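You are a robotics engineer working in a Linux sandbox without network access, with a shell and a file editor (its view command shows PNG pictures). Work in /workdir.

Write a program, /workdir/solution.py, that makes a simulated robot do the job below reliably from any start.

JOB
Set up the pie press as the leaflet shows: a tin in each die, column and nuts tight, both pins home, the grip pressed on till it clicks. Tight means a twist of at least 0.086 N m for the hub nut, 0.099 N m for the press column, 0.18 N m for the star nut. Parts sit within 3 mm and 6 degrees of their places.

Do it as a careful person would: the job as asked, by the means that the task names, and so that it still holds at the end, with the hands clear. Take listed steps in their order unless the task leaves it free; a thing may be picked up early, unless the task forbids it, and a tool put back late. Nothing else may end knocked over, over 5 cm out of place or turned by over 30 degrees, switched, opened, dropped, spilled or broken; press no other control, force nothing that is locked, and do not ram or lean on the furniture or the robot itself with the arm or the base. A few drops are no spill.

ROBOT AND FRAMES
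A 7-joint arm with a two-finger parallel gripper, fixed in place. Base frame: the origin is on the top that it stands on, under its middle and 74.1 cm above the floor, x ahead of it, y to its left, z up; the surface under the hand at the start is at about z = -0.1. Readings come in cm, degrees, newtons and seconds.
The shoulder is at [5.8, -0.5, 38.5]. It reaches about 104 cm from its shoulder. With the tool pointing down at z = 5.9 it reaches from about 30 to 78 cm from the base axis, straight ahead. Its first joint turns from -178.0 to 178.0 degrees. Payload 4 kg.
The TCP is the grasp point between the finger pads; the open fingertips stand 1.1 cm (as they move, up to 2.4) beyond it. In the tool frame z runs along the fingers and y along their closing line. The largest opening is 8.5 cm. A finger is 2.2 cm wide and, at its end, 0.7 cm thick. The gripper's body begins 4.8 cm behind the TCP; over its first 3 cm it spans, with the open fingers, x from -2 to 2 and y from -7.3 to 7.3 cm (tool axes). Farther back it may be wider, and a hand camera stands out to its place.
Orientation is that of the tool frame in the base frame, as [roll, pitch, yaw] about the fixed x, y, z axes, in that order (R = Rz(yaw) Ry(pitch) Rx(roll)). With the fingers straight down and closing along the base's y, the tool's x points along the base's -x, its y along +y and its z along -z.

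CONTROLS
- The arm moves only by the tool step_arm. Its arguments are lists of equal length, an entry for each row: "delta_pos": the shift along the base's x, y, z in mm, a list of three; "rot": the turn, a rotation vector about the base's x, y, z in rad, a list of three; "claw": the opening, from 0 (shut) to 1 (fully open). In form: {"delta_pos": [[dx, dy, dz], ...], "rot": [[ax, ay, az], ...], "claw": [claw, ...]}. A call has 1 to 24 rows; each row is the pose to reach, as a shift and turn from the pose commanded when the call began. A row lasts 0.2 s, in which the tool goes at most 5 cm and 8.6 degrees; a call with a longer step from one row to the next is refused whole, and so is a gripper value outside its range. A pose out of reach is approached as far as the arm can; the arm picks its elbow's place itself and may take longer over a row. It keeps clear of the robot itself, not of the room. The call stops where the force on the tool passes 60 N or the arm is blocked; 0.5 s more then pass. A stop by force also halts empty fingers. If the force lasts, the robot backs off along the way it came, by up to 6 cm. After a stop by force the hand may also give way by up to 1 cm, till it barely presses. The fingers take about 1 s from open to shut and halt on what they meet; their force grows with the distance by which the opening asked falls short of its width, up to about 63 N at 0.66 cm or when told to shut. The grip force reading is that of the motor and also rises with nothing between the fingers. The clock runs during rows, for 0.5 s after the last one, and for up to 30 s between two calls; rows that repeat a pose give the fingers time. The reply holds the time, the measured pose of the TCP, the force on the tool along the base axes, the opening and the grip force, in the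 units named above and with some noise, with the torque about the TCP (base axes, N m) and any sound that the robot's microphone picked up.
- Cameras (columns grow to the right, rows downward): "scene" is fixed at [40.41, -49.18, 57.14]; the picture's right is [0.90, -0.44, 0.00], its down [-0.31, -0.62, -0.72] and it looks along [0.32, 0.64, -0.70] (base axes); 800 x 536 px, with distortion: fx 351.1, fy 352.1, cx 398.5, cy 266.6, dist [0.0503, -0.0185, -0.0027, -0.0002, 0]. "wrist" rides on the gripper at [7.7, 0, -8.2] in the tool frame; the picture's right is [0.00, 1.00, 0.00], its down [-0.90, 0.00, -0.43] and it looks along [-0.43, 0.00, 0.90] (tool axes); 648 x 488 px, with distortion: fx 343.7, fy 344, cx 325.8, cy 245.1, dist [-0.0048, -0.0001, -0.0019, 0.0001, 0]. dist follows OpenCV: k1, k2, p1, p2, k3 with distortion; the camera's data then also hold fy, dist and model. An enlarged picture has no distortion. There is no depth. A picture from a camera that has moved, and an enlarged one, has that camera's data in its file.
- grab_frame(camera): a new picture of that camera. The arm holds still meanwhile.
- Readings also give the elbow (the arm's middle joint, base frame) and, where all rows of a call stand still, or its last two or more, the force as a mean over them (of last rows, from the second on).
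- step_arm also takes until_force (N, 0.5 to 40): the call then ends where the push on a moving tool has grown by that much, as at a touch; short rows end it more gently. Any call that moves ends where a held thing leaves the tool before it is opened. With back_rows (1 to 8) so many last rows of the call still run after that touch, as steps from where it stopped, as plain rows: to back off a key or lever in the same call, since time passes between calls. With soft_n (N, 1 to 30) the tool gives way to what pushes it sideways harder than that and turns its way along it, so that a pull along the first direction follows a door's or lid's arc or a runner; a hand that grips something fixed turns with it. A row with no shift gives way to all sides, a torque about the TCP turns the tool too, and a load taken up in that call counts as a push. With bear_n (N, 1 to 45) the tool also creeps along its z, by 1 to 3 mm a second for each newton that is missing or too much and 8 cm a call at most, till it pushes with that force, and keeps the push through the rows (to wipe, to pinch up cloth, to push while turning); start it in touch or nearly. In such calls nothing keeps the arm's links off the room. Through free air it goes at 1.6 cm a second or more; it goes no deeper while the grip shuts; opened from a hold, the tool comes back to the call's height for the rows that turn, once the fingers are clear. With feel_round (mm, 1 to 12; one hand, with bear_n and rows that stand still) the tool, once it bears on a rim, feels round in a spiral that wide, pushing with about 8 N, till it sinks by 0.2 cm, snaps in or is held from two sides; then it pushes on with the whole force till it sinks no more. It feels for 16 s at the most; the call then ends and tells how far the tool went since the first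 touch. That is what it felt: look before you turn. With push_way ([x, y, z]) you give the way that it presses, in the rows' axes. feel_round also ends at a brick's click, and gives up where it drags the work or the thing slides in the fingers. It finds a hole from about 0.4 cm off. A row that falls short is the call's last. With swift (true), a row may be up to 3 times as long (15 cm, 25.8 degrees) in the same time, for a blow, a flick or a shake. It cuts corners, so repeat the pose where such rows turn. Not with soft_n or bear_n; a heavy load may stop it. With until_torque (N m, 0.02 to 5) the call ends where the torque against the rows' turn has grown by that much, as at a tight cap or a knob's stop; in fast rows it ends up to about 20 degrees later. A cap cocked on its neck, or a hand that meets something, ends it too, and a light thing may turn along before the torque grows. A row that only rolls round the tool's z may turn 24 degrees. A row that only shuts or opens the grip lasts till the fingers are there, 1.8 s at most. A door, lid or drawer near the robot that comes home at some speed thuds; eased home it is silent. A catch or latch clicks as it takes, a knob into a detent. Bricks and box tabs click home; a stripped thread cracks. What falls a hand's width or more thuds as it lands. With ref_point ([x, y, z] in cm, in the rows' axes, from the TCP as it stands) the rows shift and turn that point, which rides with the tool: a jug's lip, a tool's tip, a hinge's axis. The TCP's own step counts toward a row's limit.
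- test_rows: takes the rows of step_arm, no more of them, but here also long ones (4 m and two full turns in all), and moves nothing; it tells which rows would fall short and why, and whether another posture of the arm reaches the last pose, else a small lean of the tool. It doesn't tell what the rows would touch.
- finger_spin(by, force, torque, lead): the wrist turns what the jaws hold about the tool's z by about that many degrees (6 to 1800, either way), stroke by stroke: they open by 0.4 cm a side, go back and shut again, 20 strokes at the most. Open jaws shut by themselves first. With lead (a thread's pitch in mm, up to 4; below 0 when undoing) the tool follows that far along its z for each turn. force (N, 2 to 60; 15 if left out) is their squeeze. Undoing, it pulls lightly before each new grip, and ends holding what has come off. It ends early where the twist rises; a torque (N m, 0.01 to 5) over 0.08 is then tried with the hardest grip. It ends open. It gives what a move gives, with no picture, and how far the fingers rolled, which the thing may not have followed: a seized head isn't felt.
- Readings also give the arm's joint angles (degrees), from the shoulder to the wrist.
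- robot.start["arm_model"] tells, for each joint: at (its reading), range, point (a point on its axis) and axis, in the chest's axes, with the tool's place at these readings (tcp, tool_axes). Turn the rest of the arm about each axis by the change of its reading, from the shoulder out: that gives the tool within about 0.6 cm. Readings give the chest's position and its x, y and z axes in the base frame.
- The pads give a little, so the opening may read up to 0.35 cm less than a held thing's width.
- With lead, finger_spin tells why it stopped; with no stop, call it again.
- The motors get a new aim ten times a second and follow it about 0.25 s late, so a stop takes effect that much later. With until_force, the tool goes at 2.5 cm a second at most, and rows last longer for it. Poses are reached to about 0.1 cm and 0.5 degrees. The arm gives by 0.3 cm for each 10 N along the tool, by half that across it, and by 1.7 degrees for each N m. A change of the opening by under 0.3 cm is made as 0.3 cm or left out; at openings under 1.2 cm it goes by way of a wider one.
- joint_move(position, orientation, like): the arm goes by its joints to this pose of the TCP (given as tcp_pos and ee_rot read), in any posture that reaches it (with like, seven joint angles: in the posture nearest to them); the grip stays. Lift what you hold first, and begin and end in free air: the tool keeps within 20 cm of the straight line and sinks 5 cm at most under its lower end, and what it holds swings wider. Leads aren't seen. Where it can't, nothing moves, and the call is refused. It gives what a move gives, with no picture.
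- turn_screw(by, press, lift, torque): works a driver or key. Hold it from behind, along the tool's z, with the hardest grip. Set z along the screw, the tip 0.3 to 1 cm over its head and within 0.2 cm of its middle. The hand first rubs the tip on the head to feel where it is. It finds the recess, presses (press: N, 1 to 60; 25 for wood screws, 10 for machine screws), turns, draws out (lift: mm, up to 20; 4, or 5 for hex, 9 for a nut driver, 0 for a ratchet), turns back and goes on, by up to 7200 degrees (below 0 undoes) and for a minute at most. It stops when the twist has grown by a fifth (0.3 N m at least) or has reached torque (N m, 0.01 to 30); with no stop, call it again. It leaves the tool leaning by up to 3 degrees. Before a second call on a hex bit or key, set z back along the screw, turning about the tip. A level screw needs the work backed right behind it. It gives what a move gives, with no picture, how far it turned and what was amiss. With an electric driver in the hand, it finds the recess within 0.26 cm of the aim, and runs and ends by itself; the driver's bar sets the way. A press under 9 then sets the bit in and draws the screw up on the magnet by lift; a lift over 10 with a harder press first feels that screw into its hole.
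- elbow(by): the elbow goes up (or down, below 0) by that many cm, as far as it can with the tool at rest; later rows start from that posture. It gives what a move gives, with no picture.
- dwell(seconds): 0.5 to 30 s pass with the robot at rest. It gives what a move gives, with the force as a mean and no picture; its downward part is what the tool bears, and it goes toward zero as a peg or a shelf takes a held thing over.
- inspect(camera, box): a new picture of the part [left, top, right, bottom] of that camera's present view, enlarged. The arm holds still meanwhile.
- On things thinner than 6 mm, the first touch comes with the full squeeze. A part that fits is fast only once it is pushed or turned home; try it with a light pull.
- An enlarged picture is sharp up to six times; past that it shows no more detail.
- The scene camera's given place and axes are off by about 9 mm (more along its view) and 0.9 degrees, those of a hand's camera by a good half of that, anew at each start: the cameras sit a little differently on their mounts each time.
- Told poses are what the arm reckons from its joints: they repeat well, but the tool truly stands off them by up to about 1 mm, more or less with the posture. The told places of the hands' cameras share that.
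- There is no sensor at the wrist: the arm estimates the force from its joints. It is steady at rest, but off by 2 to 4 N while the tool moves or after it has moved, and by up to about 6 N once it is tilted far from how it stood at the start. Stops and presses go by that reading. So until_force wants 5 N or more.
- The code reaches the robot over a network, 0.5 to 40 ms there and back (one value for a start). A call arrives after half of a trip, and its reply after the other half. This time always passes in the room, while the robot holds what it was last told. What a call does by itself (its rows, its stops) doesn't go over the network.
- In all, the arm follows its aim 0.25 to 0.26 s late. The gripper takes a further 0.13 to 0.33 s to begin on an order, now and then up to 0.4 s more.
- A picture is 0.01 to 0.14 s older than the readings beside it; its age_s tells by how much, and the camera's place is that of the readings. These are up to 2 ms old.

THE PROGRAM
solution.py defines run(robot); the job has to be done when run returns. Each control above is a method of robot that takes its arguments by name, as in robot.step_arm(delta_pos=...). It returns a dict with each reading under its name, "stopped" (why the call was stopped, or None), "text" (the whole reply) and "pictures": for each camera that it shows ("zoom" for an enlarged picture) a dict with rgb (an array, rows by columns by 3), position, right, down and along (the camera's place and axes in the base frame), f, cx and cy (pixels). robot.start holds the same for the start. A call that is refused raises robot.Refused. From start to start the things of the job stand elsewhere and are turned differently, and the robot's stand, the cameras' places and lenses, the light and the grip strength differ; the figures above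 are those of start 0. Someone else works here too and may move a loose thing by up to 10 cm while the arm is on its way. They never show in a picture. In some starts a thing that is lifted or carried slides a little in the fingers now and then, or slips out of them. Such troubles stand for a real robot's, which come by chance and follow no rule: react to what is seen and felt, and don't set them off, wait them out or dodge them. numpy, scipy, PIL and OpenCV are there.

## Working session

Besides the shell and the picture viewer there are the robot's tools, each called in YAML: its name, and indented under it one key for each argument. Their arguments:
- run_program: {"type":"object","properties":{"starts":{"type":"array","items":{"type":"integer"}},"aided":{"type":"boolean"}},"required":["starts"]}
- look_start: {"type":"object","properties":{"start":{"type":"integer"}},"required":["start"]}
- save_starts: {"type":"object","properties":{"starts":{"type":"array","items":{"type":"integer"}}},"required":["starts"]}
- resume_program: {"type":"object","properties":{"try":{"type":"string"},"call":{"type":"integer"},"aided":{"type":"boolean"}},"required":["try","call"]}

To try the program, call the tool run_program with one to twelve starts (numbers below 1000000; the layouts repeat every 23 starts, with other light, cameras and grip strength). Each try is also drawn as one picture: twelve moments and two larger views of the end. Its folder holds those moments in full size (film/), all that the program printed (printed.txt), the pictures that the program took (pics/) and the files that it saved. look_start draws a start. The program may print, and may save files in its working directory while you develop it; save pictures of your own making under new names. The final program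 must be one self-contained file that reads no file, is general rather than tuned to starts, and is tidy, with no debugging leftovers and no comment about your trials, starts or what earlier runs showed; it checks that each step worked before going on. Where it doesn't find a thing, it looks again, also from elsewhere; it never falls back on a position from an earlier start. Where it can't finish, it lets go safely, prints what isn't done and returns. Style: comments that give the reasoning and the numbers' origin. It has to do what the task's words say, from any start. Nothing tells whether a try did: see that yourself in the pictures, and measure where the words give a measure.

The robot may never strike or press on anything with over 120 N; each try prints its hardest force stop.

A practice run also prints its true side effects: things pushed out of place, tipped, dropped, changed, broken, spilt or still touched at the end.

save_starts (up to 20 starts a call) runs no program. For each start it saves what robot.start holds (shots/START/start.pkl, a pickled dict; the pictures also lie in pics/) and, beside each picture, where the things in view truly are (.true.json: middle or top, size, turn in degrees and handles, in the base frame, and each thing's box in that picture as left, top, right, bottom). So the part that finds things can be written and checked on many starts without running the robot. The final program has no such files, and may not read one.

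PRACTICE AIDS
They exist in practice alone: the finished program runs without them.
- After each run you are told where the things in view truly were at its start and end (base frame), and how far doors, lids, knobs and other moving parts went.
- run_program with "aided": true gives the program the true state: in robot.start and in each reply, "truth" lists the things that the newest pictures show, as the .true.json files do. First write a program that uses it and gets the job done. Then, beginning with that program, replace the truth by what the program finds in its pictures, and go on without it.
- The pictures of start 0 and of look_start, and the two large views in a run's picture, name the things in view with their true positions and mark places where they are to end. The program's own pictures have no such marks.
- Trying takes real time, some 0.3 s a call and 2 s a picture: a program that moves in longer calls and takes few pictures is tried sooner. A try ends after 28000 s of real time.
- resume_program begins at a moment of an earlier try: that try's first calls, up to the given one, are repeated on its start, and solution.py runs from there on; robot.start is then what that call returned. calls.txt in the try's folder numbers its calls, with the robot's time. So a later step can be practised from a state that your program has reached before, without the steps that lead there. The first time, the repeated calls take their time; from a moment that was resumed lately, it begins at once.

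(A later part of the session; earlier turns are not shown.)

run_program:
  starts: [112,113,114,115,116,117,118,119,120,121,122,123]
  aided: true

```text
start 112: the program ran to its end; ended at 1327 s after 512 calls; force stops 0; side effects: none; picture: runs/026_start112/film.png
truly, at the start (base frame, cm): thrust washer middle [71.9, -16.5, 1.7], turned 137.0 degrees; turntable middle [82.3, -28.1, 3.3], turned 137.0 degrees; index pin middle [60.7, 16.4, 3.1], turned 137.0 degrees; pie die middle [99.2, -19.3, 2.1], turned 137.0 degrees; pie tin middle [42.3, 34.0, 1.9], turned 137.0 degrees; pie die middle [92.6, -13.2, 2.1], turned 137.0 degrees; pie tin middle [48.9, 27.9, 1.9], turned 137.0 degrees; pie die middle [86.0, -7.0, 2.1], turned 137.0 degrees; pie tin middle [55.5, 21.8, 1.9], turned 137.0 degrees; pie die middle [76.9, -9.5, 2.1], turned 137.0 degrees; pie tin middle [36.5, 27.8, 1.9], turned 137.0 degrees; column sleeve middle [37.0, 5.5, 3.9], turned 137.0 degrees; press punch middle [30.7, 21.5, 5.6], turned 137.0 degrees; press head middle [33.9, 13.2, 4.0], turned 137.0 degrees; press lever middle [50.0, 7.8, 2.3], turned 137.0 degrees; pivot pin middle [44.3, 21.9, 2.4], turned 27.0 degrees
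truly, at the end (base frame, cm): turntable middle [62.1, -2.0, 4.6], turned 136.0 degrees; index pin middle [62.0, 5.1, 3.7], turned 134.0 degrees; pie die middle [58.3, 1.8, 4.3], turned 134.0 degrees; pie tin middle [65.9, 1.9, 5.3], turned 110.0 degrees; pie die middle [65.9, 1.9, 4.4], turned 70.0 degrees; pie tin middle [66.0, -5.8, 5.3], turned 82.0 degrees; pie die middle [66.1, -5.7, 4.3], turned 100.0 degrees; pie tin middle [58.3, -5.8, 5.2], turned 98.0 degrees; pie die middle [58.4, -5.9, 4.3], turned 72.0 degrees; pie tin middle [58.2, 1.7, 5.3], turned 77.0 degrees; column sleeve middle [54.1, -10.7, 6.5], turned 133.0 degrees; press punch middle [58.3, -5.8, 9.1], turned 98.0 degrees; press head middle [56.1, -8.3, 12.8], turned 140.0 degrees; press lever middle [58.5, -5.5, 14.7], turned 140.0 degrees; pivot pin middle [55.9, -7.9, 14.8], turned -129.0 degrees; hub nut middle [62.1, -2.0, 7.4], turned 160.0 degrees
The pie press is set up.

start 113: the program ran to its end; ended at 1383 s after 538 calls; force stops 0; side effects: none; picture: runs/026_start113/film.png
truly, at the start (base frame, cm): thrust washer middle [74.5, -15.7, 2.0], turned 138.0 degrees; turntable middle [84.9, -27.2, 3.6], turned 138.0 degrees; index pin middle [63.0, 17.0, 3.4], turned 138.0 degrees; pie die middle [101.9, -18.3, 2.4], turned 138.0 degrees; pie tin middle [44.5, 34.6, 2.2], turned 138.0 degrees; pie die middle [95.2, -12.2, 2.4], turned 138.0 degrees; pie tin middle [51.2, 28.5, 2.2], turned 138.0 degrees; pie die middle [88.6, -6.2, 2.4], turned 138.0 degrees; pie tin middle [57.8, 22.5, 2.2], turned 138.0 degrees; pie die middle [79.5, -8.7, 2.4], turned 138.0 degrees; pie tin middle [38.8, 28.3, 2.2], turned 138.0 degrees; column sleeve middle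 [39.5, 6.0, 4.1], turned 138.0 degrees; press punch middle [33.1, 22.0, 5.9], turned 138.0 degrees; press head middle [36.3, 13.7, 4.3], turned 138.0 degrees; press lever middle [52.4, 8.4, 2.6], turned 138.0 degrees; pivot pin middle [46.6, 22.5, 2.7], turned 28.0 degrees
truly, at the end (base frame, cm): turntable middle [64.6, -1.3, 4.9], turned 139.0 degrees; index pin middle [64.2, 5.7, 3.9], turned 144.0 degrees; pie die middle [60.6, 2.2, 4.6], turned 138.0 degrees; pie tin middle [68.1, 2.9, 5.6], turned 110.0 degrees; pie die middle [68.2, 2.8, 4.6], turned 69.0 degrees; pie tin middle [68.7, -4.9, 5.5], turned 86.0 degrees; pie die middle [68.7, -4.8, 4.6], turned 99.0 degrees; pie tin middle [61.2, -5.4, 5.5], turned 94.0 degrees; pie die middle [61.1, -5.3, 4.6], turned 51.0 degrees; pie tin middle [60.6, 2.3, 5.5], turned 81.0 degrees; column sleeve middle [56.7, -10.0, 6.7], turned 116.0 degrees; press punch middle [61.3, -5.5, 9.4], turned 90.0 degrees; press head middle [58.9, -7.9, 13.0], turned 135.0 degrees; press lever middle [61.5, -5.3, 14.9], turned 135.0 degrees; pivot pin middle [58.7, -7.4, 15.1], turned -135.0 degrees; hub nut middle [64.6, -1.3, 7.6], turned 149.0 degrees
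Setback at the grip: the hand did not arrive (None).
Setback at the tin 3: the hand did not arrive (None).
The pie press is set up.

start 114: the program ran to its end; ended at 1361 s after 539 calls; force stops 0; side effects: none; picture: runs/026_start114/film.png
truly, at the start (base frame, cm): thrust washer middle [70.2, -20.2, 1.7], turned 134.0 degrees; turntable middle [80.0, -32.4, 3.3], turned 134.0 degrees; index pin middle [60.6, 13.1, 3.0], turned 134.0 degrees; pie die middle [97.4, -24.4, 2.1], turned 134.0 degrees; pie tin middle [43.1, 31.6, 1.8], turned 134.0 degrees; pie die middle [91.1, -18.0, 2.1], turned 134.0 degrees; pie tin middle [49.4, 25.2, 1.8], turned 134.0 degrees; pie die middle [84.8, -11.5, 2.1], turned 134.0 degrees; pie tin middle [55.7, 18.8, 1.8], turned 134.0 degrees; pie die middle [75.6, -13.6, 2.1], turned 134.0 degrees; pie tin middle [37.0, 25.7, 1.8], turned 134.0 degrees; column sleeve middle [36.5, 3.4, 3.8], turned 134.0 degrees; press punch middle [31.0, 19.7, 5.6], turned 134.0 degrees; press head middle [33.7, 11.2, 3.9], turned 134.0 degrees; press lever middle [49.5, 5.0, 2.2], turned 134.0 degrees; pivot pin middle [44.5, 19.4, 2.3], turned 25.0 degrees
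truly, at the end (base frame, cm): turntable middle [61.2, -5.3, 4.6], turned 135.0 degrees; index pin middle [61.2, 1.7, 3.6], turned 134.0 degrees; pie die middle [57.3, -1.5, 4.3], turned 136.0 degrees; pie tin middle [64.9, -1.4, 5.3], turned 107.0 degrees; pie die middle [65.0, -1.4, 4.3], turned 72.0 degrees; pie tin middle [65.1, -9.1, 5.2], turned 85.0 degrees; pie die middle [65.1, -9.1, 4.3], turned 84.0 degrees; pie tin middle [57.4, -9.1, 5.2], turned 88.0 degrees; pie die middle [57.4, -9.1, 4.2], turned 84.0 degrees; pie tin middle [57.3, -1.6, 5.2], turned 76.0 degrees; column sleeve middle [52.8, -13.6, 6.4], turned 118.0 degrees; press punch middle [57.4, -9.2, 9.1], turned 94.0 degrees; press head middle [55.0, -11.5, 12.7], turned 133.0 degrees; press lever middle [57.7, -9.0, 14.6], turned 132.0 degrees; pivot pin middle [54.8, -11.1, 14.7], turned -137.0 degrees; hub nut middle [61.1, -5.3, 7.3], turned 155.0 degrees
Setback at the tin 4: the tin 4 does not show in the fingers.
The pie press is set up.

start 115: the program ran to its end; ended at 1321 s after 502 calls; force stops 0; side effects: none; picture: runs/026_start115/film.png
truly, at the start (base frame, cm): thrust washer middle [70.9, -26.1, 2.3], turned 130.0 degrees; turntable middle [79.7, -38.9, 3.9], turned 130.0 degrees; index pin middle [63.8, 7.9, 3.7], turned 130.0 degrees; pie die middle [97.7, -32.2, 2.7], turned 130.0 degrees; pie tin middle [47.7, 27.7, 2.5], turned 130.0 degrees; pie die middle [91.9, -25.4, 2.7], turned 130.0 degrees; pie tin middle [53.5, 20.8, 2.5], turned 130.0 degrees; pie die middle [86.1, -18.5, 2.7], turned 130.0 degrees; pie tin middle [59.4, 13.9, 2.5], turned 130.0 degrees; pie die middle [76.7, -19.8, 2.7], turned 130.0 degrees; pie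 tin middle [41.2, 22.2, 2.5], turned 130.0 degrees; column sleeve middle [39.0, 0.0, 4.5], turned 130.0 degrees; press punch middle [34.8, 16.7, 6.2], turned 130.0 degrees; press head middle [36.9, 8.0, 4.6], turned 130.0 degrees; press lever middle [52.2, 0.6, 2.9], turned 130.0 degrees; pivot pin middle [48.3, 15.4, 3.0], turned 20.0 degrees
truly, at the end (base frame, cm): turntable middle [63.0, -10.5, 5.2], turned 129.0 degrees; index pin middle [63.7, -3.5, 4.3], turned 128.0 degrees; pie die middle [59.6, -6.4, 4.9], turned 127.0 degrees; pie tin middle [67.2, -7.0, 6.0], turned 93.0 degrees; pie die middle [67.2, -7.1, 5.0], turned 67.0 degrees; pie tin middle [66.5, -14.6, 5.9], turned 78.0 degrees; pie die middle [66.5, -14.7, 4.9], turned 93.0 degrees; pie tin middle [58.8, -13.9, 5.8], turned 87.0 degrees; pie die middle [58.9, -13.9, 4.8], turned 46.0 degrees; pie tin middle [59.6, -6.3, 5.9], turned 73.0 degrees; column sleeve middle [53.9, -18.1, 7.1], turned 114.0 degrees; press punch middle [58.8, -13.8, 9.7], turned 93.0 degrees; press head middle [56.3, -16.1, 13.3], turned 132.0 degrees; press lever middle [58.9, -13.6, 15.2], turned 134.0 degrees; pivot pin middle [56.1, -15.6, 15.4], turned -137.0 degrees; hub nut middle [63.0, -10.5, 8.0], turned 153.0 degrees
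The pie press is set up.

start 116: the program ran to its end; ended at 1432 s after 603 calls; force stops 0; side effects: none; picture: runs/026_start116/film.png
truly, at the start (base frame, cm): thrust washer middle [73.1, -12.1, 1.6], turned 142.0 degrees; turntable middle [84.4, -22.8, 3.2], turned 142.0 degrees; index pin middle [59.2, 19.7, 3.0], turned 142.0 degrees; pie die middle [100.6, -12.6, 2.0], turned 142.0 degrees; pie tin middle [39.5, 35.9, 1.8], turned 142.0 degrees; pie die middle [93.5, -7.1, 2.0], turned 142.0 degrees; pie tin middle [46.6, 30.3, 1.8], turned 142.0 degrees; pie die middle [86.4, -1.5, 2.0], turned 142.0 degrees; pie tin middle [53.6, 24.8, 1.8], turned 142.0 degrees; pie die middle [77.5, -4.7, 2.0], turned 142.0 degrees; pie tin middle [34.2, 29.2, 1.8], turned 142.0 degrees; column sleeve middle [36.6, 7.0, 3.7], turned 142.0 degrees; press punch middle [29.0, 22.5, 5.5], turned 142.0 degrees; press head middle [32.8, 14.4, 3.9], turned 142.0 degrees; press lever middle [49.3, 10.3, 2.2], turned 142.0 degrees; pivot pin middle [42.5, 24.0, 2.3], turned 32.0 degrees
truly, at the end (base frame, cm): turntable middle [62.2, 1.6, 4.5], turned 142.0 degrees; index pin middle [61.3, 8.5, 3.5], turned 142.0 degrees; pie die middle [57.9, 4.9, 4.2], turned 139.0 degrees; pie tin middle [65.5, 5.9, 5.2], turned 117.0 degrees; pie die middle [65.5, 5.8, 4.2], turned 76.0 degrees; pie tin middle [66.5, -1.7, 5.1], turned 90.0 degrees; pie die middle [66.5, -1.8, 4.2], turned 105.0 degrees; pie tin middle [59.0, -2.7, 5.1], turned 96.0 degrees; pie die middle [58.9, -2.6, 4.1], turned 79.0 degrees; pie tin middle [58.0, 4.9, 5.1], turned 85.0 degrees; column sleeve middle [54.9, -7.7, 6.3], turned 131.0 degrees; press punch middle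 [59.0, -2.8, 9.0], turned 101.0 degrees; press head middle [56.9, -5.4, 12.6], turned 139.0 degrees; press lever middle [59.3, -2.6, 14.5], turned 139.0 degrees; pivot pin middle [56.6, -4.9, 14.7], turned -131.0 degrees; hub nut middle [62.2, 1.6, 7.2], turned 164.0 degrees
Setback at the grip: the grip does not go in.
The pie press is set up.

start 117: the program ran to its end; ended at 1285 s after 494 calls; force stops 0; side effects: none; picture: runs/026_start117/film.png
truly, at the start (base frame, cm): thrust washer middle [74.5, -13.2, 2.0], turned 140.0 degrees; turntable middle [85.5, -24.3, 3.6], turned 140.0 degrees; index pin middle [61.6, 18.9, 3.3], turned 140.0 degrees; pie die middle [102.0, -14.6, 2.4], turned 140.0 degrees; pie tin middle [42.3, 35.6, 2.1], turned 140.0 degrees; pie die middle [95.0, -8.9, 2.4], turned 140.0 degrees; pie tin middle [49.2, 29.9, 2.1], turned 140.0 degrees; pie die middle [88.1, -3.1, 2.4], turned 140.0 degrees; pie tin middle [56.1, 24.1, 2.1], turned 140.0 degrees; pie die middle [79.2, -6.1, 2.4], turned 140.0 degrees; pie tin middle [36.9, 29.1, 2.1], turned 140.0 degrees; column sleeve middle [38.6, 6.9, 4.1], turned 140.0 degrees; press punch middle [31.4, 22.5, 5.8], turned 140.0 degrees; press head middle [35.1, 14.4, 4.2], turned 140.0 degrees; press lever middle [51.4, 9.8, 2.5], turned 140.0 degrees; pivot pin middle [45.0, 23.7, 2.6], turned 31.0 degrees
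truly, at the end (base frame, cm): turntable middle [64.0, 0.7, 4.8], turned 142.0 degrees; index pin middle [63.2, 7.7, 3.9], turned 142.0 degrees; pie die middle [59.8, 4.0, 4.6], turned 143.0 degrees; pie tin middle [67.3, 5.0, 5.6], turned 115.0 degrees; pie die middle [67.3, 5.0, 4.6], turned 80.0 degrees; pie tin middle [68.2, -2.6, 5.5], turned 91.0 degrees; pie die middle [68.3, -2.6, 4.5], turned 105.0 degrees; pie tin middle [60.7, -3.5, 5.4], turned 104.0 degrees; pie die middle [60.7, -3.5, 4.5], turned 63.0 degrees; pie tin middle [59.8, 4.1, 5.5], turned 84.0 degrees; column sleeve middle [56.4, -8.4, 6.7], turned 137.0 degrees; press punch middle [60.7, -3.6, 9.3], turned 97.0 degrees; press head middle [58.5, -6.1, 13.0], turned 138.0 degrees; press lever middle [60.9, -3.4, 14.9], turned 138.0 degrees; pivot pin middle [58.2, -5.6, 15.0], turned -133.0 degrees; hub nut middle [64.0, 0.7, 7.6], turned 164.0 degrees
The pie press is set up.

start 118: the program ran to its end; ended at 1748 s after 728 calls; force stops 0; side effects: none; picture: runs/026_start118/film.png
truly, at the start (base frame, cm): thrust washer middle [69.5, -23.2, 1.5], turned 131.0 degrees; turntable middle [78.6, -35.9, 3.1], turned 131.0 degrees; index pin middle [61.9, 10.6, 2.8], turned 131.0 degrees; pie die middle [96.4, -29.0, 1.9], turned 131.0 degrees; pie tin middle [45.6, 30.1, 1.6], turned 131.0 degrees; pie die middle [90.5, -22.2, 1.9], turned 131.0 degrees; pie tin middle [51.5, 23.4, 1.6], turned 131.0 degrees; pie die middle [84.6, -15.4, 1.9], turned 131.0 degrees; pie tin middle [57.4, 16.6, 1.6], turned 131.0 degrees; pie die middle [75.3, -16.9, 1.9], turned 131.0 degrees; pie tin middle [39.1, 24.6, 1.6], turned 131.0 degrees; column sleeve middle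 [37.3, 2.4, 3.6], turned 131.0 degrees; press punch middle [32.7, 19.0, 5.3], turned 131.0 degrees; press head middle [35.0, 10.3, 3.7], turned 131.0 degrees; press lever middle [50.4, 3.2, 2.0], turned 131.0 degrees; pivot pin middle [46.3, 17.9, 2.1], turned 21.0 degrees
truly, at the end (base frame, cm): turntable middle [61.4, -7.8, 4.4], turned 133.0 degrees; index pin middle [61.8, -0.8, 3.4], turned 118.0 degrees; pie die middle [57.8, -3.8, 4.1], turned 133.0 degrees; pie tin middle [65.3, -4.1, 5.1], turned 100.0 degrees; pie die middle [65.4, -4.1, 4.1], turned 64.0 degrees; pie tin middle [65.1, -11.7, 5.0], turned 81.0 degrees; pie die middle [65.1, -11.8, 4.0], turned 93.0 degrees; pie tin middle [57.6, -11.7, 4.9], turned 108.0 degrees; pie die middle [57.5, -11.5, 4.0], turned 72.0 degrees; pie tin middle [57.8, -3.7, 5.0], turned 63.0 degrees; column sleeve middle [52.5, -15.5, 6.2], turned 109.0 degrees; press punch middle [57.7, -11.9, 8.9], turned 109.0 degrees; press head middle [55.0, -13.8, 12.5], turned 125.0 degrees; press lever middle [57.9, -8.1, 5.8], turned 125.0 degrees; pivot pin middle [46.2, 17.8, 2.1], turned 43.0 degrees; hub nut middle [61.4, -7.8, 7.1], turned 155.0 degrees
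Setback at the column: the column is not in the fingers.
Setback at the pivot pin: the pivot pin does not go in.
Setback at the pivot pin: the lever is out of its place.
Setback at the lever: the lever is not in the fingers.
Setback at the lever: the lever does not go in.
Setback at the lever: the lever can't be taken as it lies.
Setback at the lever: the lever can't be taken as it lies.
Setback at the lever: the lever can't be taken as it lies.
Setback at the lever: the lever can't be taken as it lies.
Stopped: the lever can't be taken as it lies. Not fitted: lever, pivot pin, grip.

start 119: the program ran to its end; ended at 1419 s after 557 calls; force stops 0; side effects: none; picture: runs/026_start119/film.png
truly, at the start (base frame, cm): thrust washer middle [74.6, -15.8, 2.3], turned 137.0 degrees; turntable middle [84.8, -27.5, 3.9], turned 137.0 degrees; index pin middle [63.6, 17.1, 3.6], turned 137.0 degrees; pie die middle [101.9, -18.8, 2.7], turned 137.0 degrees; pie tin middle [45.4, 34.9, 2.4], turned 137.0 degrees; pie die middle [95.3, -12.7, 2.7], turned 137.0 degrees; pie tin middle [51.9, 28.7, 2.4], turned 137.0 degrees; pie die middle [88.8, -6.5, 2.7], turned 137.0 degrees; pie tin middle [58.5, 22.6, 2.4], turned 137.0 degrees; pie die middle [79.6, -8.9, 2.7], turned 137.0 degrees; pie tin middle [39.5, 28.7, 2.4], turned 137.0 degrees; column sleeve middle [39.9, 6.4, 4.4], turned 137.0 degrees; press punch middle [33.7, 22.5, 6.2], turned 137.0 degrees; press head middle [36.8, 14.1, 4.5], turned 137.0 degrees; press lever middle [52.9, 8.6, 2.8], turned 137.0 degrees; pivot pin middle [47.3, 22.8, 2.9], turned 27.0 degrees
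truly, at the end (base frame, cm): turntable middle [64.9, -1.3, 5.2], turned 136.0 degrees; index pin middle [64.7, 5.7, 4.2], turned 132.0 degrees; pie die middle [61.0, 2.5, 4.9], turned 134.0 degrees; pie tin middle [68.6, 2.6, 5.9], turned 108.0 degrees; pie die middle [68.7, 2.6, 4.9], turned 66.0 degrees; pie tin middle [68.6, -4.9, 5.8], turned 81.0 degrees; pie die middle [68.7, -5.0, 4.9], turned -134.0 degrees; pie tin middle [60.9, -5.0, 5.8], turned 97.0 degrees; pie die middle [61.1, -5.1, 4.8], turned 58.0 degrees; pie tin middle [60.9, 2.4, 5.8], turned -147.0 degrees; column sleeve middle [56.8, -9.8, 7.0], turned 134.0 degrees; press punch middle [60.8, -4.9, 9.7], turned 102.0 degrees; press head middle [58.7, -7.5, 13.3], turned 141.0 degrees; press lever middle [61.2, -4.8, 15.2], turned 138.0 degrees; pivot pin middle [58.5, -7.0, 15.3], turned -122.0 degrees; hub nut middle [64.9, -1.3, 7.9], turned 154.0 degrees
Setback at the grip: the hand did not arrive (stopped in row 2: the held thing left the tool; the commanded pose is now the measured one).
Setback at the tin 3: the tin 4 is out of its place.
The pie press is set up.

start 120: the program ran to its end; ended at 1461 s after 564 calls; force stops 0; side effects: none; picture: runs/026_start120/film.png
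truly, at the start (base frame, cm): thrust washer middle [74.2, -10.5, 1.7], turned 140.0 degrees; turntable middle [85.1, -21.6, 3.3], turned 140.0 degrees; index pin middle [61.3, 21.7, 3.1], turned 140.0 degrees; pie die middle [101.6, -11.9, 2.1], turned 140.0 degrees; pie tin middle [42.1, 38.4, 1.9], turned 140.0 degrees; pie die middle [94.7, -6.2, 2.1], turned 140.0 degrees; pie tin middle [49.0, 32.7, 1.9], turned 140.0 degrees; pie die middle [87.8, -0.4, 2.1], turned 140.0 degrees; pie tin middle [55.9, 26.9, 1.9], turned 140.0 degrees; pie die middle [78.8, -3.3, 2.1], turned 140.0 degrees; pie tin middle [36.6, 31.9, 1.9], turned 140.0 degrees; column sleeve middle [38.3, 9.7, 3.8], turned 140.0 degrees; press punch middle [31.2, 25.4, 5.6], turned 140.0 degrees; press head middle [34.8, 17.2, 4.0], turned 140.0 degrees; press lever middle [51.1, 12.6, 2.3], turned 140.0 degrees; pivot pin middle [44.7, 26.5, 2.4], turned 30.0 degrees
truly, at the end (base frame, cm): turntable middle [63.7, 3.5, 4.6], turned 52.0 degrees; index pin middle [63.0, 10.4, 3.6], turned 141.0 degrees; pie die middle [59.5, 6.8, 4.3], turned 140.0 degrees; pie tin middle [67.0, 7.7, 5.3], turned 115.0 degrees; pie die middle [67.1, 7.7, 4.4], turned 75.0 degrees; pie tin middle [68.0, 0.1, 5.3], turned 82.0 degrees; pie die middle [68.0, 0.1, 4.3], turned 105.0 degrees; pie tin middle [60.4, -0.7, 5.2], turned 85.0 degrees; pie die middle [60.4, -0.7, 4.2], turned 68.0 degrees; pie tin middle [59.4, 6.8, 5.2], turned 85.0 degrees; column sleeve middle [56.1, -5.6, 6.5], turned 135.0 degrees; press punch middle [60.4, -0.8, 9.1], turned 105.0 degrees; press head middle [58.2, -3.3, 12.7], turned 137.0 degrees; press lever middle [60.7, -0.7, 14.6], turned 136.0 degrees; pivot pin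 middle [58.0, -2.9, 14.8], turned -133.0 degrees; hub nut middle [63.7, 3.5, 7.3], turned 152.0 degrees
Setback at the turntable: the turntable is not in the fingers.
Setback at the die 1: the die 1 is not in the fingers.
The pie press is set up.

start 121: the program ran to its end; ended at 1404 s after 550 calls; force stops 0; side effects: none; picture: runs/026_start121/film.png
truly, at the start (base frame, cm): thrust washer middle [74.0, -13.5, 1.6], turned 141.0 degrees; turntable middle [85.1, -24.4, 3.2], turned 141.0 degrees; index pin middle [60.8, 18.6, 2.9], turned 141.0 degrees; pie die middle [101.5, -14.6, 2.0], turned 141.0 degrees; pie tin middle [41.4, 35.1, 1.7], turned 141.0 degrees; pie die middle [94.6, -8.9, 2.0], turned 141.0 degrees; pie tin middle [48.4, 29.4, 1.7], turned 141.0 degrees; pie die middle [87.6, -3.2, 2.0], turned 141.0 degrees; pie tin middle [55.4, 23.7, 1.7], turned 141.0 degrees; pie die middle [78.6, -6.3, 2.0], turned 141.0 degrees; pie tin middle [36.0, 28.5, 1.7], turned 141.0 degrees; column sleeve middle [37.9, 6.3, 3.7], turned 141.0 degrees; press punch middle [30.7, 21.9, 5.4], turned 141.0 degrees; press head middle [34.4, 13.8, 3.8], turned 141.0 degrees; press lever middle [50.7, 9.4, 2.1], turned 141.0 degrees; pivot pin middle [44.2, 23.2, 2.2], turned 31.0 degrees
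truly, at the end (base frame, cm): turntable middle [63.4, 0.4, 4.5], turned 142.0 degrees; index pin middle [62.6, 7.3, 3.5], turned 142.0 degrees; pie die middle [59.2, 3.7, 4.1], turned 141.0 degrees; pie tin middle [66.8, 4.6, 5.2], turned 116.0 degrees; pie die middle [66.8, 4.6, 4.3], turned 65.0 degrees; pie tin middle [67.7, -3.0, 5.1], turned 90.0 degrees; pie die middle [67.7, -2.9, 4.2], turned 105.0 degrees; pie tin middle [60.2, -3.8, 5.0], turned 102.0 degrees; pie die middle [60.1, -3.8, 4.0], turned 75.0 degrees; pie tin middle [59.2, 3.7, 5.1], turned 85.0 degrees; column sleeve middle [56.0, -8.7, 6.3], turned 113.0 degrees; press punch middle [60.1, -3.9, 8.9], turned 101.0 degrees; press head middle [57.9, -6.5, 12.6], turned 139.0 degrees; press lever middle [60.3, -3.7, 14.4], turned 139.0 degrees; pivot pin middle [57.7, -6.0, 14.6], turned -131.0 degrees; hub nut middle [63.4, 0.4, 7.2], turned 165.0 degrees
Setback at the die 1: the die 1 sits askew.
Setback at the star nut: the star nut does not show in the fingers.
The pie press is set up.

start 122: the program ran to its end; ended at 1183 s after 515 calls; force stops 0; side effects: none; picture: runs/026_start122/film.png
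truly, at the start (base frame, cm): thrust washer middle [69.4, -24.5, 2.3], turned 131.0 degrees; turntable middle [78.5, -37.1, 3.9], turned 131.0 degrees; index pin middle [61.6, 9.3, 3.6], turned 131.0 degrees; pie die middle [96.3, -30.1, 2.7], turned 131.0 degrees; pie tin middle [45.1, 28.7, 2.4], turned 131.0 degrees; pie die middle [90.4, -23.3, 2.7], turned 131.0 degrees; pie tin middle [51.0, 22.0, 2.4], turned 131.0 degrees; pie die middle [84.4, -16.6, 2.7], turned 131.0 degrees; pie tin middle [57.0, 15.2, 2.4], turned 131.0 degrees; pie die middle [75.1, -18.1, 2.7], turned 131.0 degrees; pie tin middle [38.7, 23.1, 2.4], turned 131.0 degrees; column sleeve middle [37.0, 0.9, 4.4], turned 131.0 degrees; press punch middle [32.3, 17.5, 6.1], turned 131.0 degrees; press head middle [34.7, 8.9, 4.5], turned 131.0 degrees; press lever middle [50.1, 1.8, 2.8], turned 131.0 degrees; pivot pin middle [45.9, 16.5, 2.9], turned 22.0 degrees
truly, at the end (base frame, cm): turntable middle [61.2, -9.1, 5.1], turned 131.0 degrees; index pin middle [61.6, -2.1, 4.1], turned 132.0 degrees; pie die middle [57.6, -5.1, 4.8], turned 131.0 degrees; pie tin middle [65.2, -5.5, 5.8], turned 94.0 degrees; pie die middle [65.2, -5.6, 4.9], turned 72.0 degrees; pie tin middle [64.8, -13.1, 5.8], turned 79.0 degrees; pie die middle [64.7, -13.1, 4.9], turned 83.0 degrees; pie tin middle [57.1, -12.7, 5.8], turned 95.0 degrees; pie die middle [57.1, -12.6, 4.8], turned 68.0 degrees; pie tin middle [57.5, -5.0, 5.8], turned 74.0 degrees; column sleeve middle [52.3, -16.9, 7.0], turned 112.0 degrees; press punch middle [57.1, -12.6, 9.7], turned 92.0 degrees; press head middle [54.6, -14.9, 13.3], turned 131.0 degrees; press lever middle [57.3, -12.4, 15.2], turned 132.0 degrees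; pivot pin middle [45.8, 16.5, 2.9], turned 41.0 degrees; hub nut middle [61.1, -9.1, 7.9], turned 153.0 degrees
Setback at the die 2: the die 2 is not in the fingers.
Setback at the star nut: the star nut is not in the fingers.
Setback at the star nut: the star nut can't be taken as it lies.
Setback at the star nut: the star nut can't be taken as it lies.
Setback at the star nut: the star nut can't be taken as it lies.
Setback at the star nut: the star nut can't be taken as it lies.
Setback at the star nut: the star nut can't be taken as it lies.
Stopped: the star nut can't be taken as it lies. Not fitted: star nut, pivot pin, grip.

start 123: the program ran to its end; ended at 1415 s after 557 calls; force stops 0; side effects: none; picture: runs/026_start123/film.png
truly, at the start (base frame, cm): thrust washer middle [71.5, -17.6, 2.3], turned 136.0 degrees; turntable middle [81.7, -29.4, 3.9], turned 136.0 degrees; index pin middle [60.8, 15.4, 3.6], turned 136.0 degrees; pie die middle [98.8, -20.9, 2.7], turned 136.0 degrees; pie tin middle [42.7, 33.4, 2.4], turned 136.0 degrees; pie die middle [92.3, -14.6, 2.7], turned 136.0 degrees; pie tin middle [49.2, 27.1, 2.4], turned 136.0 degrees; pie die middle [85.8, -8.4, 2.7], turned 136.0 degrees; pie tin middle [55.7, 20.9, 2.4], turned 136.0 degrees; pie die middle [76.6, -10.8, 2.7], turned 136.0 degrees; pie tin middle [36.8, 27.2, 2.4], turned 136.0 degrees; column sleeve middle [37.0, 4.9, 4.4], turned 136.0 degrees; press punch middle [31.0, 21.1, 6.2], turned 136.0 degrees; press head middle [34.0, 12.7, 4.5], turned 136.0 degrees; press lever middle [50.0, 7.0, 2.8], turned 136.0 degrees; pivot pin middle [44.5, 21.2, 2.9], turned 27.0 degrees
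truly, at the end (base frame, cm): turntable middle [62.0, -3.0, 5.2], turned 138.0 degrees; index pin middle [61.7, 4.0, 4.2], turned 146.0 degrees; pie die middle [58.0, 0.6, 4.9], turned 135.0 degrees; pie tin middle [65.7, 1.0, 5.9], turned 110.0 degrees; pie die middle [65.6, 1.0, 4.9], turned 67.0 degrees; pie tin middle [66.0, -6.6, 5.8], turned 81.0 degrees; pie die middle [66.0, -6.6, 4.9], turned 98.0 degrees; pie tin middle [58.4, -7.0, 5.8], turned 99.0 degrees; pie die middle [58.4, -7.0, 4.8], turned 79.0 degrees; pie tin middle [58.0, 0.7, 5.8], turned 79.0 degrees; column sleeve middle [53.8, -11.5, 7.0], turned 118.0 degrees; press punch middle [58.4, -7.1, 9.7], turned 101.0 degrees; press head middle [56.0, -9.4, 13.3], turned 135.0 degrees; press lever middle [58.6, -6.7, 15.2], turned 136.0 degrees; pivot pin middle [55.8, -8.9, 15.3], turned -130.0 degrees; hub nut middle [62.0, -3.0, 7.9], turned 159.0 degrees
Setback at the die 3: the die 3 is not in the fingers.
Setback at the die 3: the die 3 is not in the fingers.
The pie press is set up.
```

```bash
cd /workdir && cp -r src old/src_026 && python3 dev/ev.py 026 | grep -v '!moved' | cut -c1-150 | awk '/^##/{n=0} {n++; if(n<=22)print}'
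```

```text
## 026_start112 END real 2271
 plate 0.96 [-0.06 -0.09 0. ] NOTE shifted 19
 plate 0.97 [0.06 0.08 0.01] NOTE shifted 26
 plate 0.97 [-0.08 -0.12 0.02] NOTE shifted 33
 plate 0.97 [0.09 0.12 -0. ] NOTE shifted 42
 s48 die 1 [0.76, 0.85] [0.11 0.05 -0.09 0.1 -0.12 -1.03] WIDE [0.02 -0.03 -0.23 0.03 -0.13 -1.48] T[-0.06 -0.07 0.03] tilt 0 yaw 73.0
 s82 tin 4 [0.15, 0.18] [0.31 0.44 -0. 0. 0. 0. ] NONE [-0.16 0.8 -0.18 -6.54 -5.8 -1.53] T[-1.88 -7.09 -0.04] tilt 0 yaw 136.0
SEARCH tin 4 call 327 lost [39.01 -4.5 -0.67] ax[0. 0. 1.]
 FOUND tin 4 [37.1 -11.58 -0.67] ax[-0. -0. 1.] T[0.03 -0.01 -0.04] tilt 0 yaw 136.0
 pushes 2 c512 call 512 t 1327.4 real 2271
PRINT The pie press is set up.
## 026_start113 END real 2172
 s63 tin 1 [0.23, 0.25] [0.18 0.48 0. 0. 0. 0. ] NONE [0. 0.59 -0.27 -7.86 8.52 1.03] T[-1.8 4.05 0.02] tilt 0 yaw 138.0
SEARCH tin 1 call 275 lost [21.01 -13. -0.67] ax[0. 0. 1.]
 FOUND tin 1 [19.27 -8.93 -0.67] ax[0. -0. 1.] T[-0.06 -0.02 0.02] tilt 0 yaw 138.0
PRINT Setback at the grip: the hand did not arrive (None).
 pushes 2 c514 call 514 t 1345.1 real 2099
PRINT Setback at the tin 3: the hand did not arrive (None).
 pushes 2 c525 call 525 t 1361.7 real 2132
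 pushes 2 c538 call 538 t 1382.8 real 2172
PRINT The pie press is set up.
## 026_start114 END real 2132
 pushes 3 indexpin call 173 t 581.0 real 885
 h81 tin 4 [0.3, 0.31] [0. -0.01 0. -0.01 -0.01 -0. ] NONE [0.02 0.09 -0.36 1.41 -0.15 0.01] T[0.06 -0.1 0.28] tilt 9 yaw 76.0
PRINT Setback at the tin 4: the tin 4 does not show in the fingers.
 s83 tin 4 [0.67, 0.88] [-0.27 0.05 0. 0. 0. 4.39] WIDE [-0.27 0.05 0.01 -0.61 0.31 2.38] T[-0.03 -0.05 -0.02] tilt 0 yaw 138.0
 pushes 2 c539 call 539 t 1361.4 real 2132
PRINT The pie press is set up.
## 026_start115 END real 2209
 plate 0.95 [0.04 0.07 0.04] NOTE shifted 104
 plate 0.97 [-0.07 -0.07 0.02] NOTE shifted 111
 pushes 2 c502 call 502 t 1321.3 real 2209
PRINT The pie press is set up.
## 026_start116 END real 2646
 s111 lever [0.59, 0.79] [0.15 -0.14 -0.05 0.08 -0.04 -2.09] WIDE [0.21 -0.19 0.23 -6.93 2.15 -0.33] T[0. -0.01 -0.38] tilt 91 yaw 141.0
PRINT Setback at the grip: the grip does not go in.
 pushes 18 c567 call 567 t 1379.4 real 2555
 s134 lever [0.57, 0.81] [-0.17 0.08 -0.02 0.03 -0.01 -0.1 ] WIDE [-0.24 0.14 -0.26 7.85 -3.26 0.32] T[-0.05 -0. -0.12] tilt 91 yaw 142.0
 pushes 4 c603 call 603 t 1431.8 real 2646
PRINT The pie press is set up.
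## 026_start117 END real 2198
 pushes 2 c494 call 494 t 1285.2 real 2198
PRINT The pie press is set up.
## 026_start118 END real 2912
 h2 column [0.35, 0.46] [0.05 -0. 0.02 -0.01 -0.04 -0. ] NONE [0.82 -0.02 2.03 -0.04 -3.07 -0. ]
 !call 32 step_arm {row 1: the held thing left the tool'} [24.3, 35.2, 41.5, 122.1, -39.8, 36.9, 66.2] [28.69, 9.5, 72.6]
PRINT Setback at the column: the column is not in the fingers.
SEARCH column call 40 lost [16. 11.43 8.9 ] ax[0. -0. 1.]
 FOUND column [16.05 11.55 5.56] ax[-0. 0. 1.]
 h27 turntable [0.9, 0.9] [0.05 -0.02 0. -0.05 -0.09 0.01] T[0.06 0.08 -0.23] tilt 0 yaw 131.0
 s51 die 1 [0.74, 0.84] [0.14 0.02 -0.1 0.08 -0.12 0.16] WIDE [0.02 -0.05 -0.23 0.47 -0.56 2.65] T[-0.04 0.02 0.05] tilt 1 yaw 71.0
 s70 tin 1 [0.23, 0.28] [0.51 0.45 0. 0. 0. 0. ] NONE [0.64 0.65 -0.08 1.31 -8.19 0.12] T[-4.82 4.78 -0.02] tilt 0 yaw 130.0
SEARCH tin 1 call 292 lost [21.01 -13. -0.67] ax[0. 0. 1.]
 FOUND tin 1 [16.24 -8.28 -0.67] ax[0. -0. 1.] T[-0.05 0.06 -0.02] tilt 0 yaw 130.0
PRINT Setback at the pivot pin: the pivot pin does not go in.
 pushes 18 c582 call 582 t 1438.7 real 2485
 s141 lever [0.46, 0.82] [0.3 -0.29 0. 0. -0. -1.52] WIDE [0.23 -0.38 -0.52 -2.27 6.28 -4.02] T[-0.17 0.04 0.49] tilt 91 yaw 127.0
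SEARCH lever call 592 lost [-0.04 5.09 12.14] ax[0. -0. 1.]
 FOUND lever [-0.63 5.11 11.98] ax[-0.04 -0.04 1. ] T[-0.01 0.1 0.12] tilt 91 yaw 127.0
PRINT Setback at the pivot pin: the lever is out of its place.
 pushes 18 c603 call 603 t 1515.2 real 2562
 !call 610 step_arm {row 5: the held thing left the tool'} [9.6, 49.2, 40.8, 84.3, -32.8, 62.0, 74.9] [37.78, 4.71, 65.71]
PRINT Setback at the lever: the lever is not in the fingers.
SEARCH lever call 618 lost [-0.52 5.11 14.25] ax[-0.04 -0.04 1. ]
 FOUND lever [-0.53 5.19 11.97] ax[-0. -0.02 1. ] T[-0.11 0.01 0.13] tilt 91 yaw 127.0
## 026_start119 END real 2303
 plate 0.92 [0.06 0. -0.12] NOTE shifted 19
 pushes 3 indexpin call 173 t 570.4 real 867
 !call 499 step_arm {row 2: the held thing left the tool'} [15.2, 57.1, 33.5, 68.0, -30.6, 63.6, 82.2] [40.51, 8.71, 61.0]
PRINT Setback at the grip: the hand did not arrive (stopped in row 2: the held thing left the tool).
 !call 500 step_arm {row 9: the held thing left the tool', 'heard': 'pop, thud'} [23.1, 32.4, 32.6, 76.3, -17.2, 75.7, 94.5] [27.2, 8.41, 73.8]
 pushes 2 c505 call 505 t 1302.0 real 2194
 s122 tin 4 [0.3, 0.45] [0.31 -0.07 -0. 0. 0. -0. ] NONE [0.39 0.02 0.28 -1.4 0. 1.39] T[-0.69 -0.21 0.75] tilt 34 yaw 60.0
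 s123 tin 4 [0.23, 0.43] [-0.08 0.45 -0. 0. 0. -0.01] NONE [0.5 -0.33 0.46 -18.1 -15.31 5.37] T[-0.69 -0.21 0.75] tilt 34 yaw 60.0
 s124 tin 4 [0.36, 0.28] [0.12 -0.41 -0. 0. 0. -0. ] NONE [0.09 -0.09 0.08 -2.84 -0.15 0.02] T[-0.69 -0.21 0.75] tilt 34 yaw 60.0
SEARCH tin 4 call 516 lost [5.46 -0.01 2.76] ax[0. 0. 1.]
 FOUND tin 4 [4.85 -0.15 3.45] ax[0.56 0.11 0.82] T[-0.08 -0.07 0.06] tilt 34 yaw 60.0
PRINT Setback at the tin 3: the tin 4 is out of its place.
 pushes 2 c528 call 528 t 1365.3 real 2245
PRINT The pie press is set up.
## 026_start120 END real 2366
 h2 column [0.35, 0.71] [0.08 0.01 0.01 -0.21 0.19 0. ] WIDE [0.16 0.02 2. -0.28 -1.4 -0. ]
 !call 102 step_arm {row 7: the held thing left the tool'} [-26.5, 68.1, -32.1, 97.7, -29.2, -47.0, 43.2] [40.51, -17.92, 54.51]
PRINT Setback at the turntable: the turntable is not in the fingers.
SEARCH turntable call 111 lost [-22.71 3.91 6.6 ] ax[-0. -0. 1.]
 FOUND turntable [-26.76 4.48 0.47] ax[0.05 -0.03 1. ] T[-0.07 -0.08 0.06] tilt 4 yaw 138.0
 h28 turntable [0.27, 0.56] [-0.1 -0.03 0.03 -0.01 -0.3 -0.03] WIDE [-0.32 -0.04 0.41 1.23 1.29 -1.02] T[-0.05 -0.06 -0.04] tilt 1 yaw 57.0
 !call 143 step_arm {'OOR': 'row 6 (row 6: joint 6, 7 at its end; short by 0.5 cm and 4.0 degrees)'} [-20.9, 71.8, -106.4, 75.2, -101.2, -117.3, 175.3
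 !call 144 step_arm {'OOR': 'row 1 (row 1: joint 6, 7 at its end; short by 1.1 cm and 0.0 degrees)'} [-20.5, 70.7, -106.5, 74.3, -101.8, -117.9, 175.5
 pushes 3 indexpin call 206 t 664.1 real 978
 !call 213 step_arm {row 7: the held thing left the tool'} [7.8, 75.4, 24.5, 38.0, -16.9, 63.5, 127.5] [46.49, 5.0, 48.79]
PRINT Setback at the die 1: the die 1 is not in the fingers.
SEARCH die 1 call 221 lost [-15.91 -4.58 2.45] ax[-0. 0. 1.]
 FOUND die 1 [-16.04 -4.5 -0.4 ] ax[-0. -0. 1.] T[-0.04 -0.1 -0.07] tilt 0 yaw 140.0
 plate 0.83 [-0.03 -0.02 0.15] NOTE shifted 75
 h99 punch [0.51, 0.7] [0.09 0.02 0.1 -0.12 -0.26 -0. ] WIDE [0.01 0.03 0.23 -0.03 -0.07 -0. ] T[0.01 -0.06 -0.1 ] tilt 0 yaw 104.0
 pushes 2 c564 call 564 t 1461.0 real 2366
PRINT The pie press is set up.
## 026_start121 END real 2286
 s44 die 1 [0.6, 0.85] [0.15 0.08 -0.1 0.11 -0.13 -5.34] WIDE [0.04 -0.02 -0.26 0.72 -0.74 -0.3 ] T[0.01 0.06 0.1 ] tilt 1 yaw 74.0
PRINT Setback at the die 1: the die 1 sits askew.
SEARCH die 1 call 190 lost [0.02 5.4 1.62] ax[0. 0.02 1. ]
 FOUND die 1 [-0. 5.39 1.67] ax[0. 0.02 1. ] T[0.03 0.07 0.05] tilt 1 yaw 74.0
 s53 die 3 [0.08, 0.08] [0.46 0.15 0. 0. 0. 0. ] NONE [-0.09 0.61 -0.08 -0.16 3.73 3.18] T[6.67 2.8 0.02] tilt 0 yaw 140.0
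SEARCH die 3 call 228 lost [-30. -12.5 -0.41] ax[0. 0. 1.]
 FOUND die 3 [-23.33 -9.72 -0.4 ] ax[-0. 0. 1.] T[-0.01 0.02 0.02] tilt 0 yaw 140.0
 h107 star nut [0.36, 0.39] [-0.04 -0. -0.01 -0.01 -0.05 0. ] NONE [0.36 0. -0.46 -0.45 3.73 0.67]
PRINT Setback at the star nut: the star nut does not show in the fingers.
 pushes 2 c550 call 550 t 1404.4 real 2286
PRINT The pie press is set up.
## 026_start122 END real 1767
 s44 die 1 [0.74, 0.85] [0.13 0.08 -0.1 0.07 -0.11 -0.63] WIDE [0.03 0.02 -0.23 0.27 -0.46 -0.46] T[0.01 -0.05 0.06] tilt 1 yaw 67.0
 !call 199 step_arm {row 5: the held thing left the tool'} [9.1, 69.7, 46.1, 64.9, -55.6, 45.4, 18.2] [45.2, 5.6, 52.71]
PRINT Setback at the die 2: the die 2 is not in the fingers.
SEARCH die 2 call 208 lost [-15.46 -8.07 3.88] ax[-0.01 -0. 1. ]
 FOUND die 2 [-17.98 -10.97 -0.4 ] ax[-0. 0. 1.] T[-0.05 0.03 0.04] tilt 0 yaw 130.0
 s49 die 2 [0.11, 0.11] [-0.31 -0.27 0. 0. -0. -0. ] NONE [-0.43 -0.24 -0.22 -0.06 4.23 -3.63] T[9.18 -2.68 0.04] tilt 0 yaw 131.0
SEARCH die 2 call 217 lost [-17.98 -10.97 -0.4 ] ax[-0. 0. 1.]
 FOUND die 2 [-8.84 -13.67 -0.4 ] ax[0. 0. 1.] T[0.05 0.02 0.04] tilt 0 yaw 131.0
 !call 463 step_arm {row 13: the held thing left the tool', 'heard': 'thud'} [25.7, 36.9, 43.3, 119.7, -34.4, 42.5, 51.8] [29.4, 10.5, 71.91]
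PRINT Setback at the star nut: the star nut is not in the fingers.
SEARCH star nut call 471 lost [17.91 11.66 11.54] ax[-0. 0. 1.]
 FOUND star nut [16.33 8.78 -0.86] ax[-0. -0. -1.]
NOTE move over grip [22.57 -0.25 0.01] ax[0. -1. 0.] -> [37.5 -7.5 -0.57] ax[0.06 -1. 0.03]
PRINT Setback at the star nut: the star nut can't be taken as it lies.
PRINT Setback at the star nut: the star nut can't be taken as it lies.
PRINT Setback at the star nut: the star nut can't be taken as it lies.
PRINT Setback at the star nut: the star nut can't be taken as it lies.
PRINT Setback at the star nut: the star nut can't be taken as it lies.
PRINT Stopped: the star nut can't be taken as it lies. Not fitted: star nut, pivot pin, grip.
## 026_start123 END real 2299
 h8 sleeve [0.72, 0.72] [-0.06 -0.03 -0.04 -0.06 0.02 -0. ] T[0.07 -0.24 0.22] tilt 0 yaw 137.0
 s12 sleeve [0.84, 0.93] [-0.07 -0.03 -0.01 0.11 -0.2 -0.04] WIDE [-0.11 -0.05 -0.05 -0.18 0.13 -0. ] T[0.01 -0.25 0.14] tilt 0 yaw 117.0
 h43 die 1 [0.72, 0.79] [0.02 -0.01 0.01 -0.01 0.28 0. ] WIDE [-0.03 -0.02 0.03 -0.22 1.02 0.04] T[0.02 -0.25 0.15] tilt 1 yaw 77.0
 h47 die 2 [0.81, 0.82] [0.01 -0.02 -0. -0.06 0.12 -0.02] T[0.11 -0.21 0.08] tilt 1 yaw 96.0
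 s51 die 3 [0.78, 0.89] [-0.01 -0.12 0. 0. 0. -0.03] WIDE [-0.02 -0.12 0.11 -0.39 0.08 0.25] T[0.2 -0.23 0.01] tilt 0 yaw 136.0
 !call 223 step_arm {row 6: the held thing left the tool'} [17.4, 76.0, 51.8, 59.7, -57.4, 35.3, 1.3] [45.29, 11.5, 48.2]
PRINT Setback at the die 3: the die 3 is not in the fingers.
SEARCH die 3 call 232 lost [-21.8 -10.4 3.74] ax[-0.06 -0. 1. ]
 FOUND die 3 [-27.04 -12.32 -0.4 ] ax[0. 0. 1.] T[0.14 -0.1 0.12] tilt 0 yaw 126.0
 !call 245 step_arm {row 6: the held thing left the tool'} [3.6, 77.3, 36.5, 50.9, -64.4, 30.9, 38.4] [47.1, 1.9, 47.32]
PRINT Setback at the die 3: the die 3 is not in the fingers.
SEARCH die 3 call 254 lost [-27.02 -12.25 1.84] ax[0. -0.01 1. ]
 FOUND die 3 [-27.24 -12.05 -0.4 ] ax[0. 0. 1.] T[0.2 -0.09 0.12] tilt 0 yaw 127.0
 h59 die 3 [0.81, 0.81] [0.01 -0.05 0.01 0.04 0.21 0.03] T[0.21 -0.13 0.08] tilt 0 yaw 127.0
 h65 die 4 [0.83, 0.83] [0.03 -0. 0.05 -0.01 0.02 -0.01] T[0.17 -0.24 0.16] tilt 0 yaw 136.0
 h83 tin 3 [0.82, 0.82] [0.01 -0.03 0.01 -0. -0.02 -0. ] T[0.11 -0.23 0.11] tilt 0 yaw 106.0
 h99 head [0.51, 0.73] [0.07 0.02 0.04 -0.02 1.24 0.07] WIDE [-0.06 0.03 0.27 0.08 3.2 -0.04] T[0.08 -0.19 0.14] tilt 3 yaw 137.0
 s114 lever [0.73, 0.82] [-0.15 -0.03 0. -0. 0. -0.65] T[0.09 -0.23 0.1 ] tilt 91 yaw 135.0
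 s129 tin 3 [0.83, 0.81] [0.05 0.09 0. 0. 0. -0.03] T[0.11 -0.21 0.16] tilt 1 yaw 110.0
 !call 550 step_arm {row 5: the held thing left the tool'} [20.8, 48.1, 41.3, 81.5, -33.6, 62.8, 67.5] [35.81, 10.61, 66.3]
 pushes 2 c557 call 557 t 1414.7 real 2299
```

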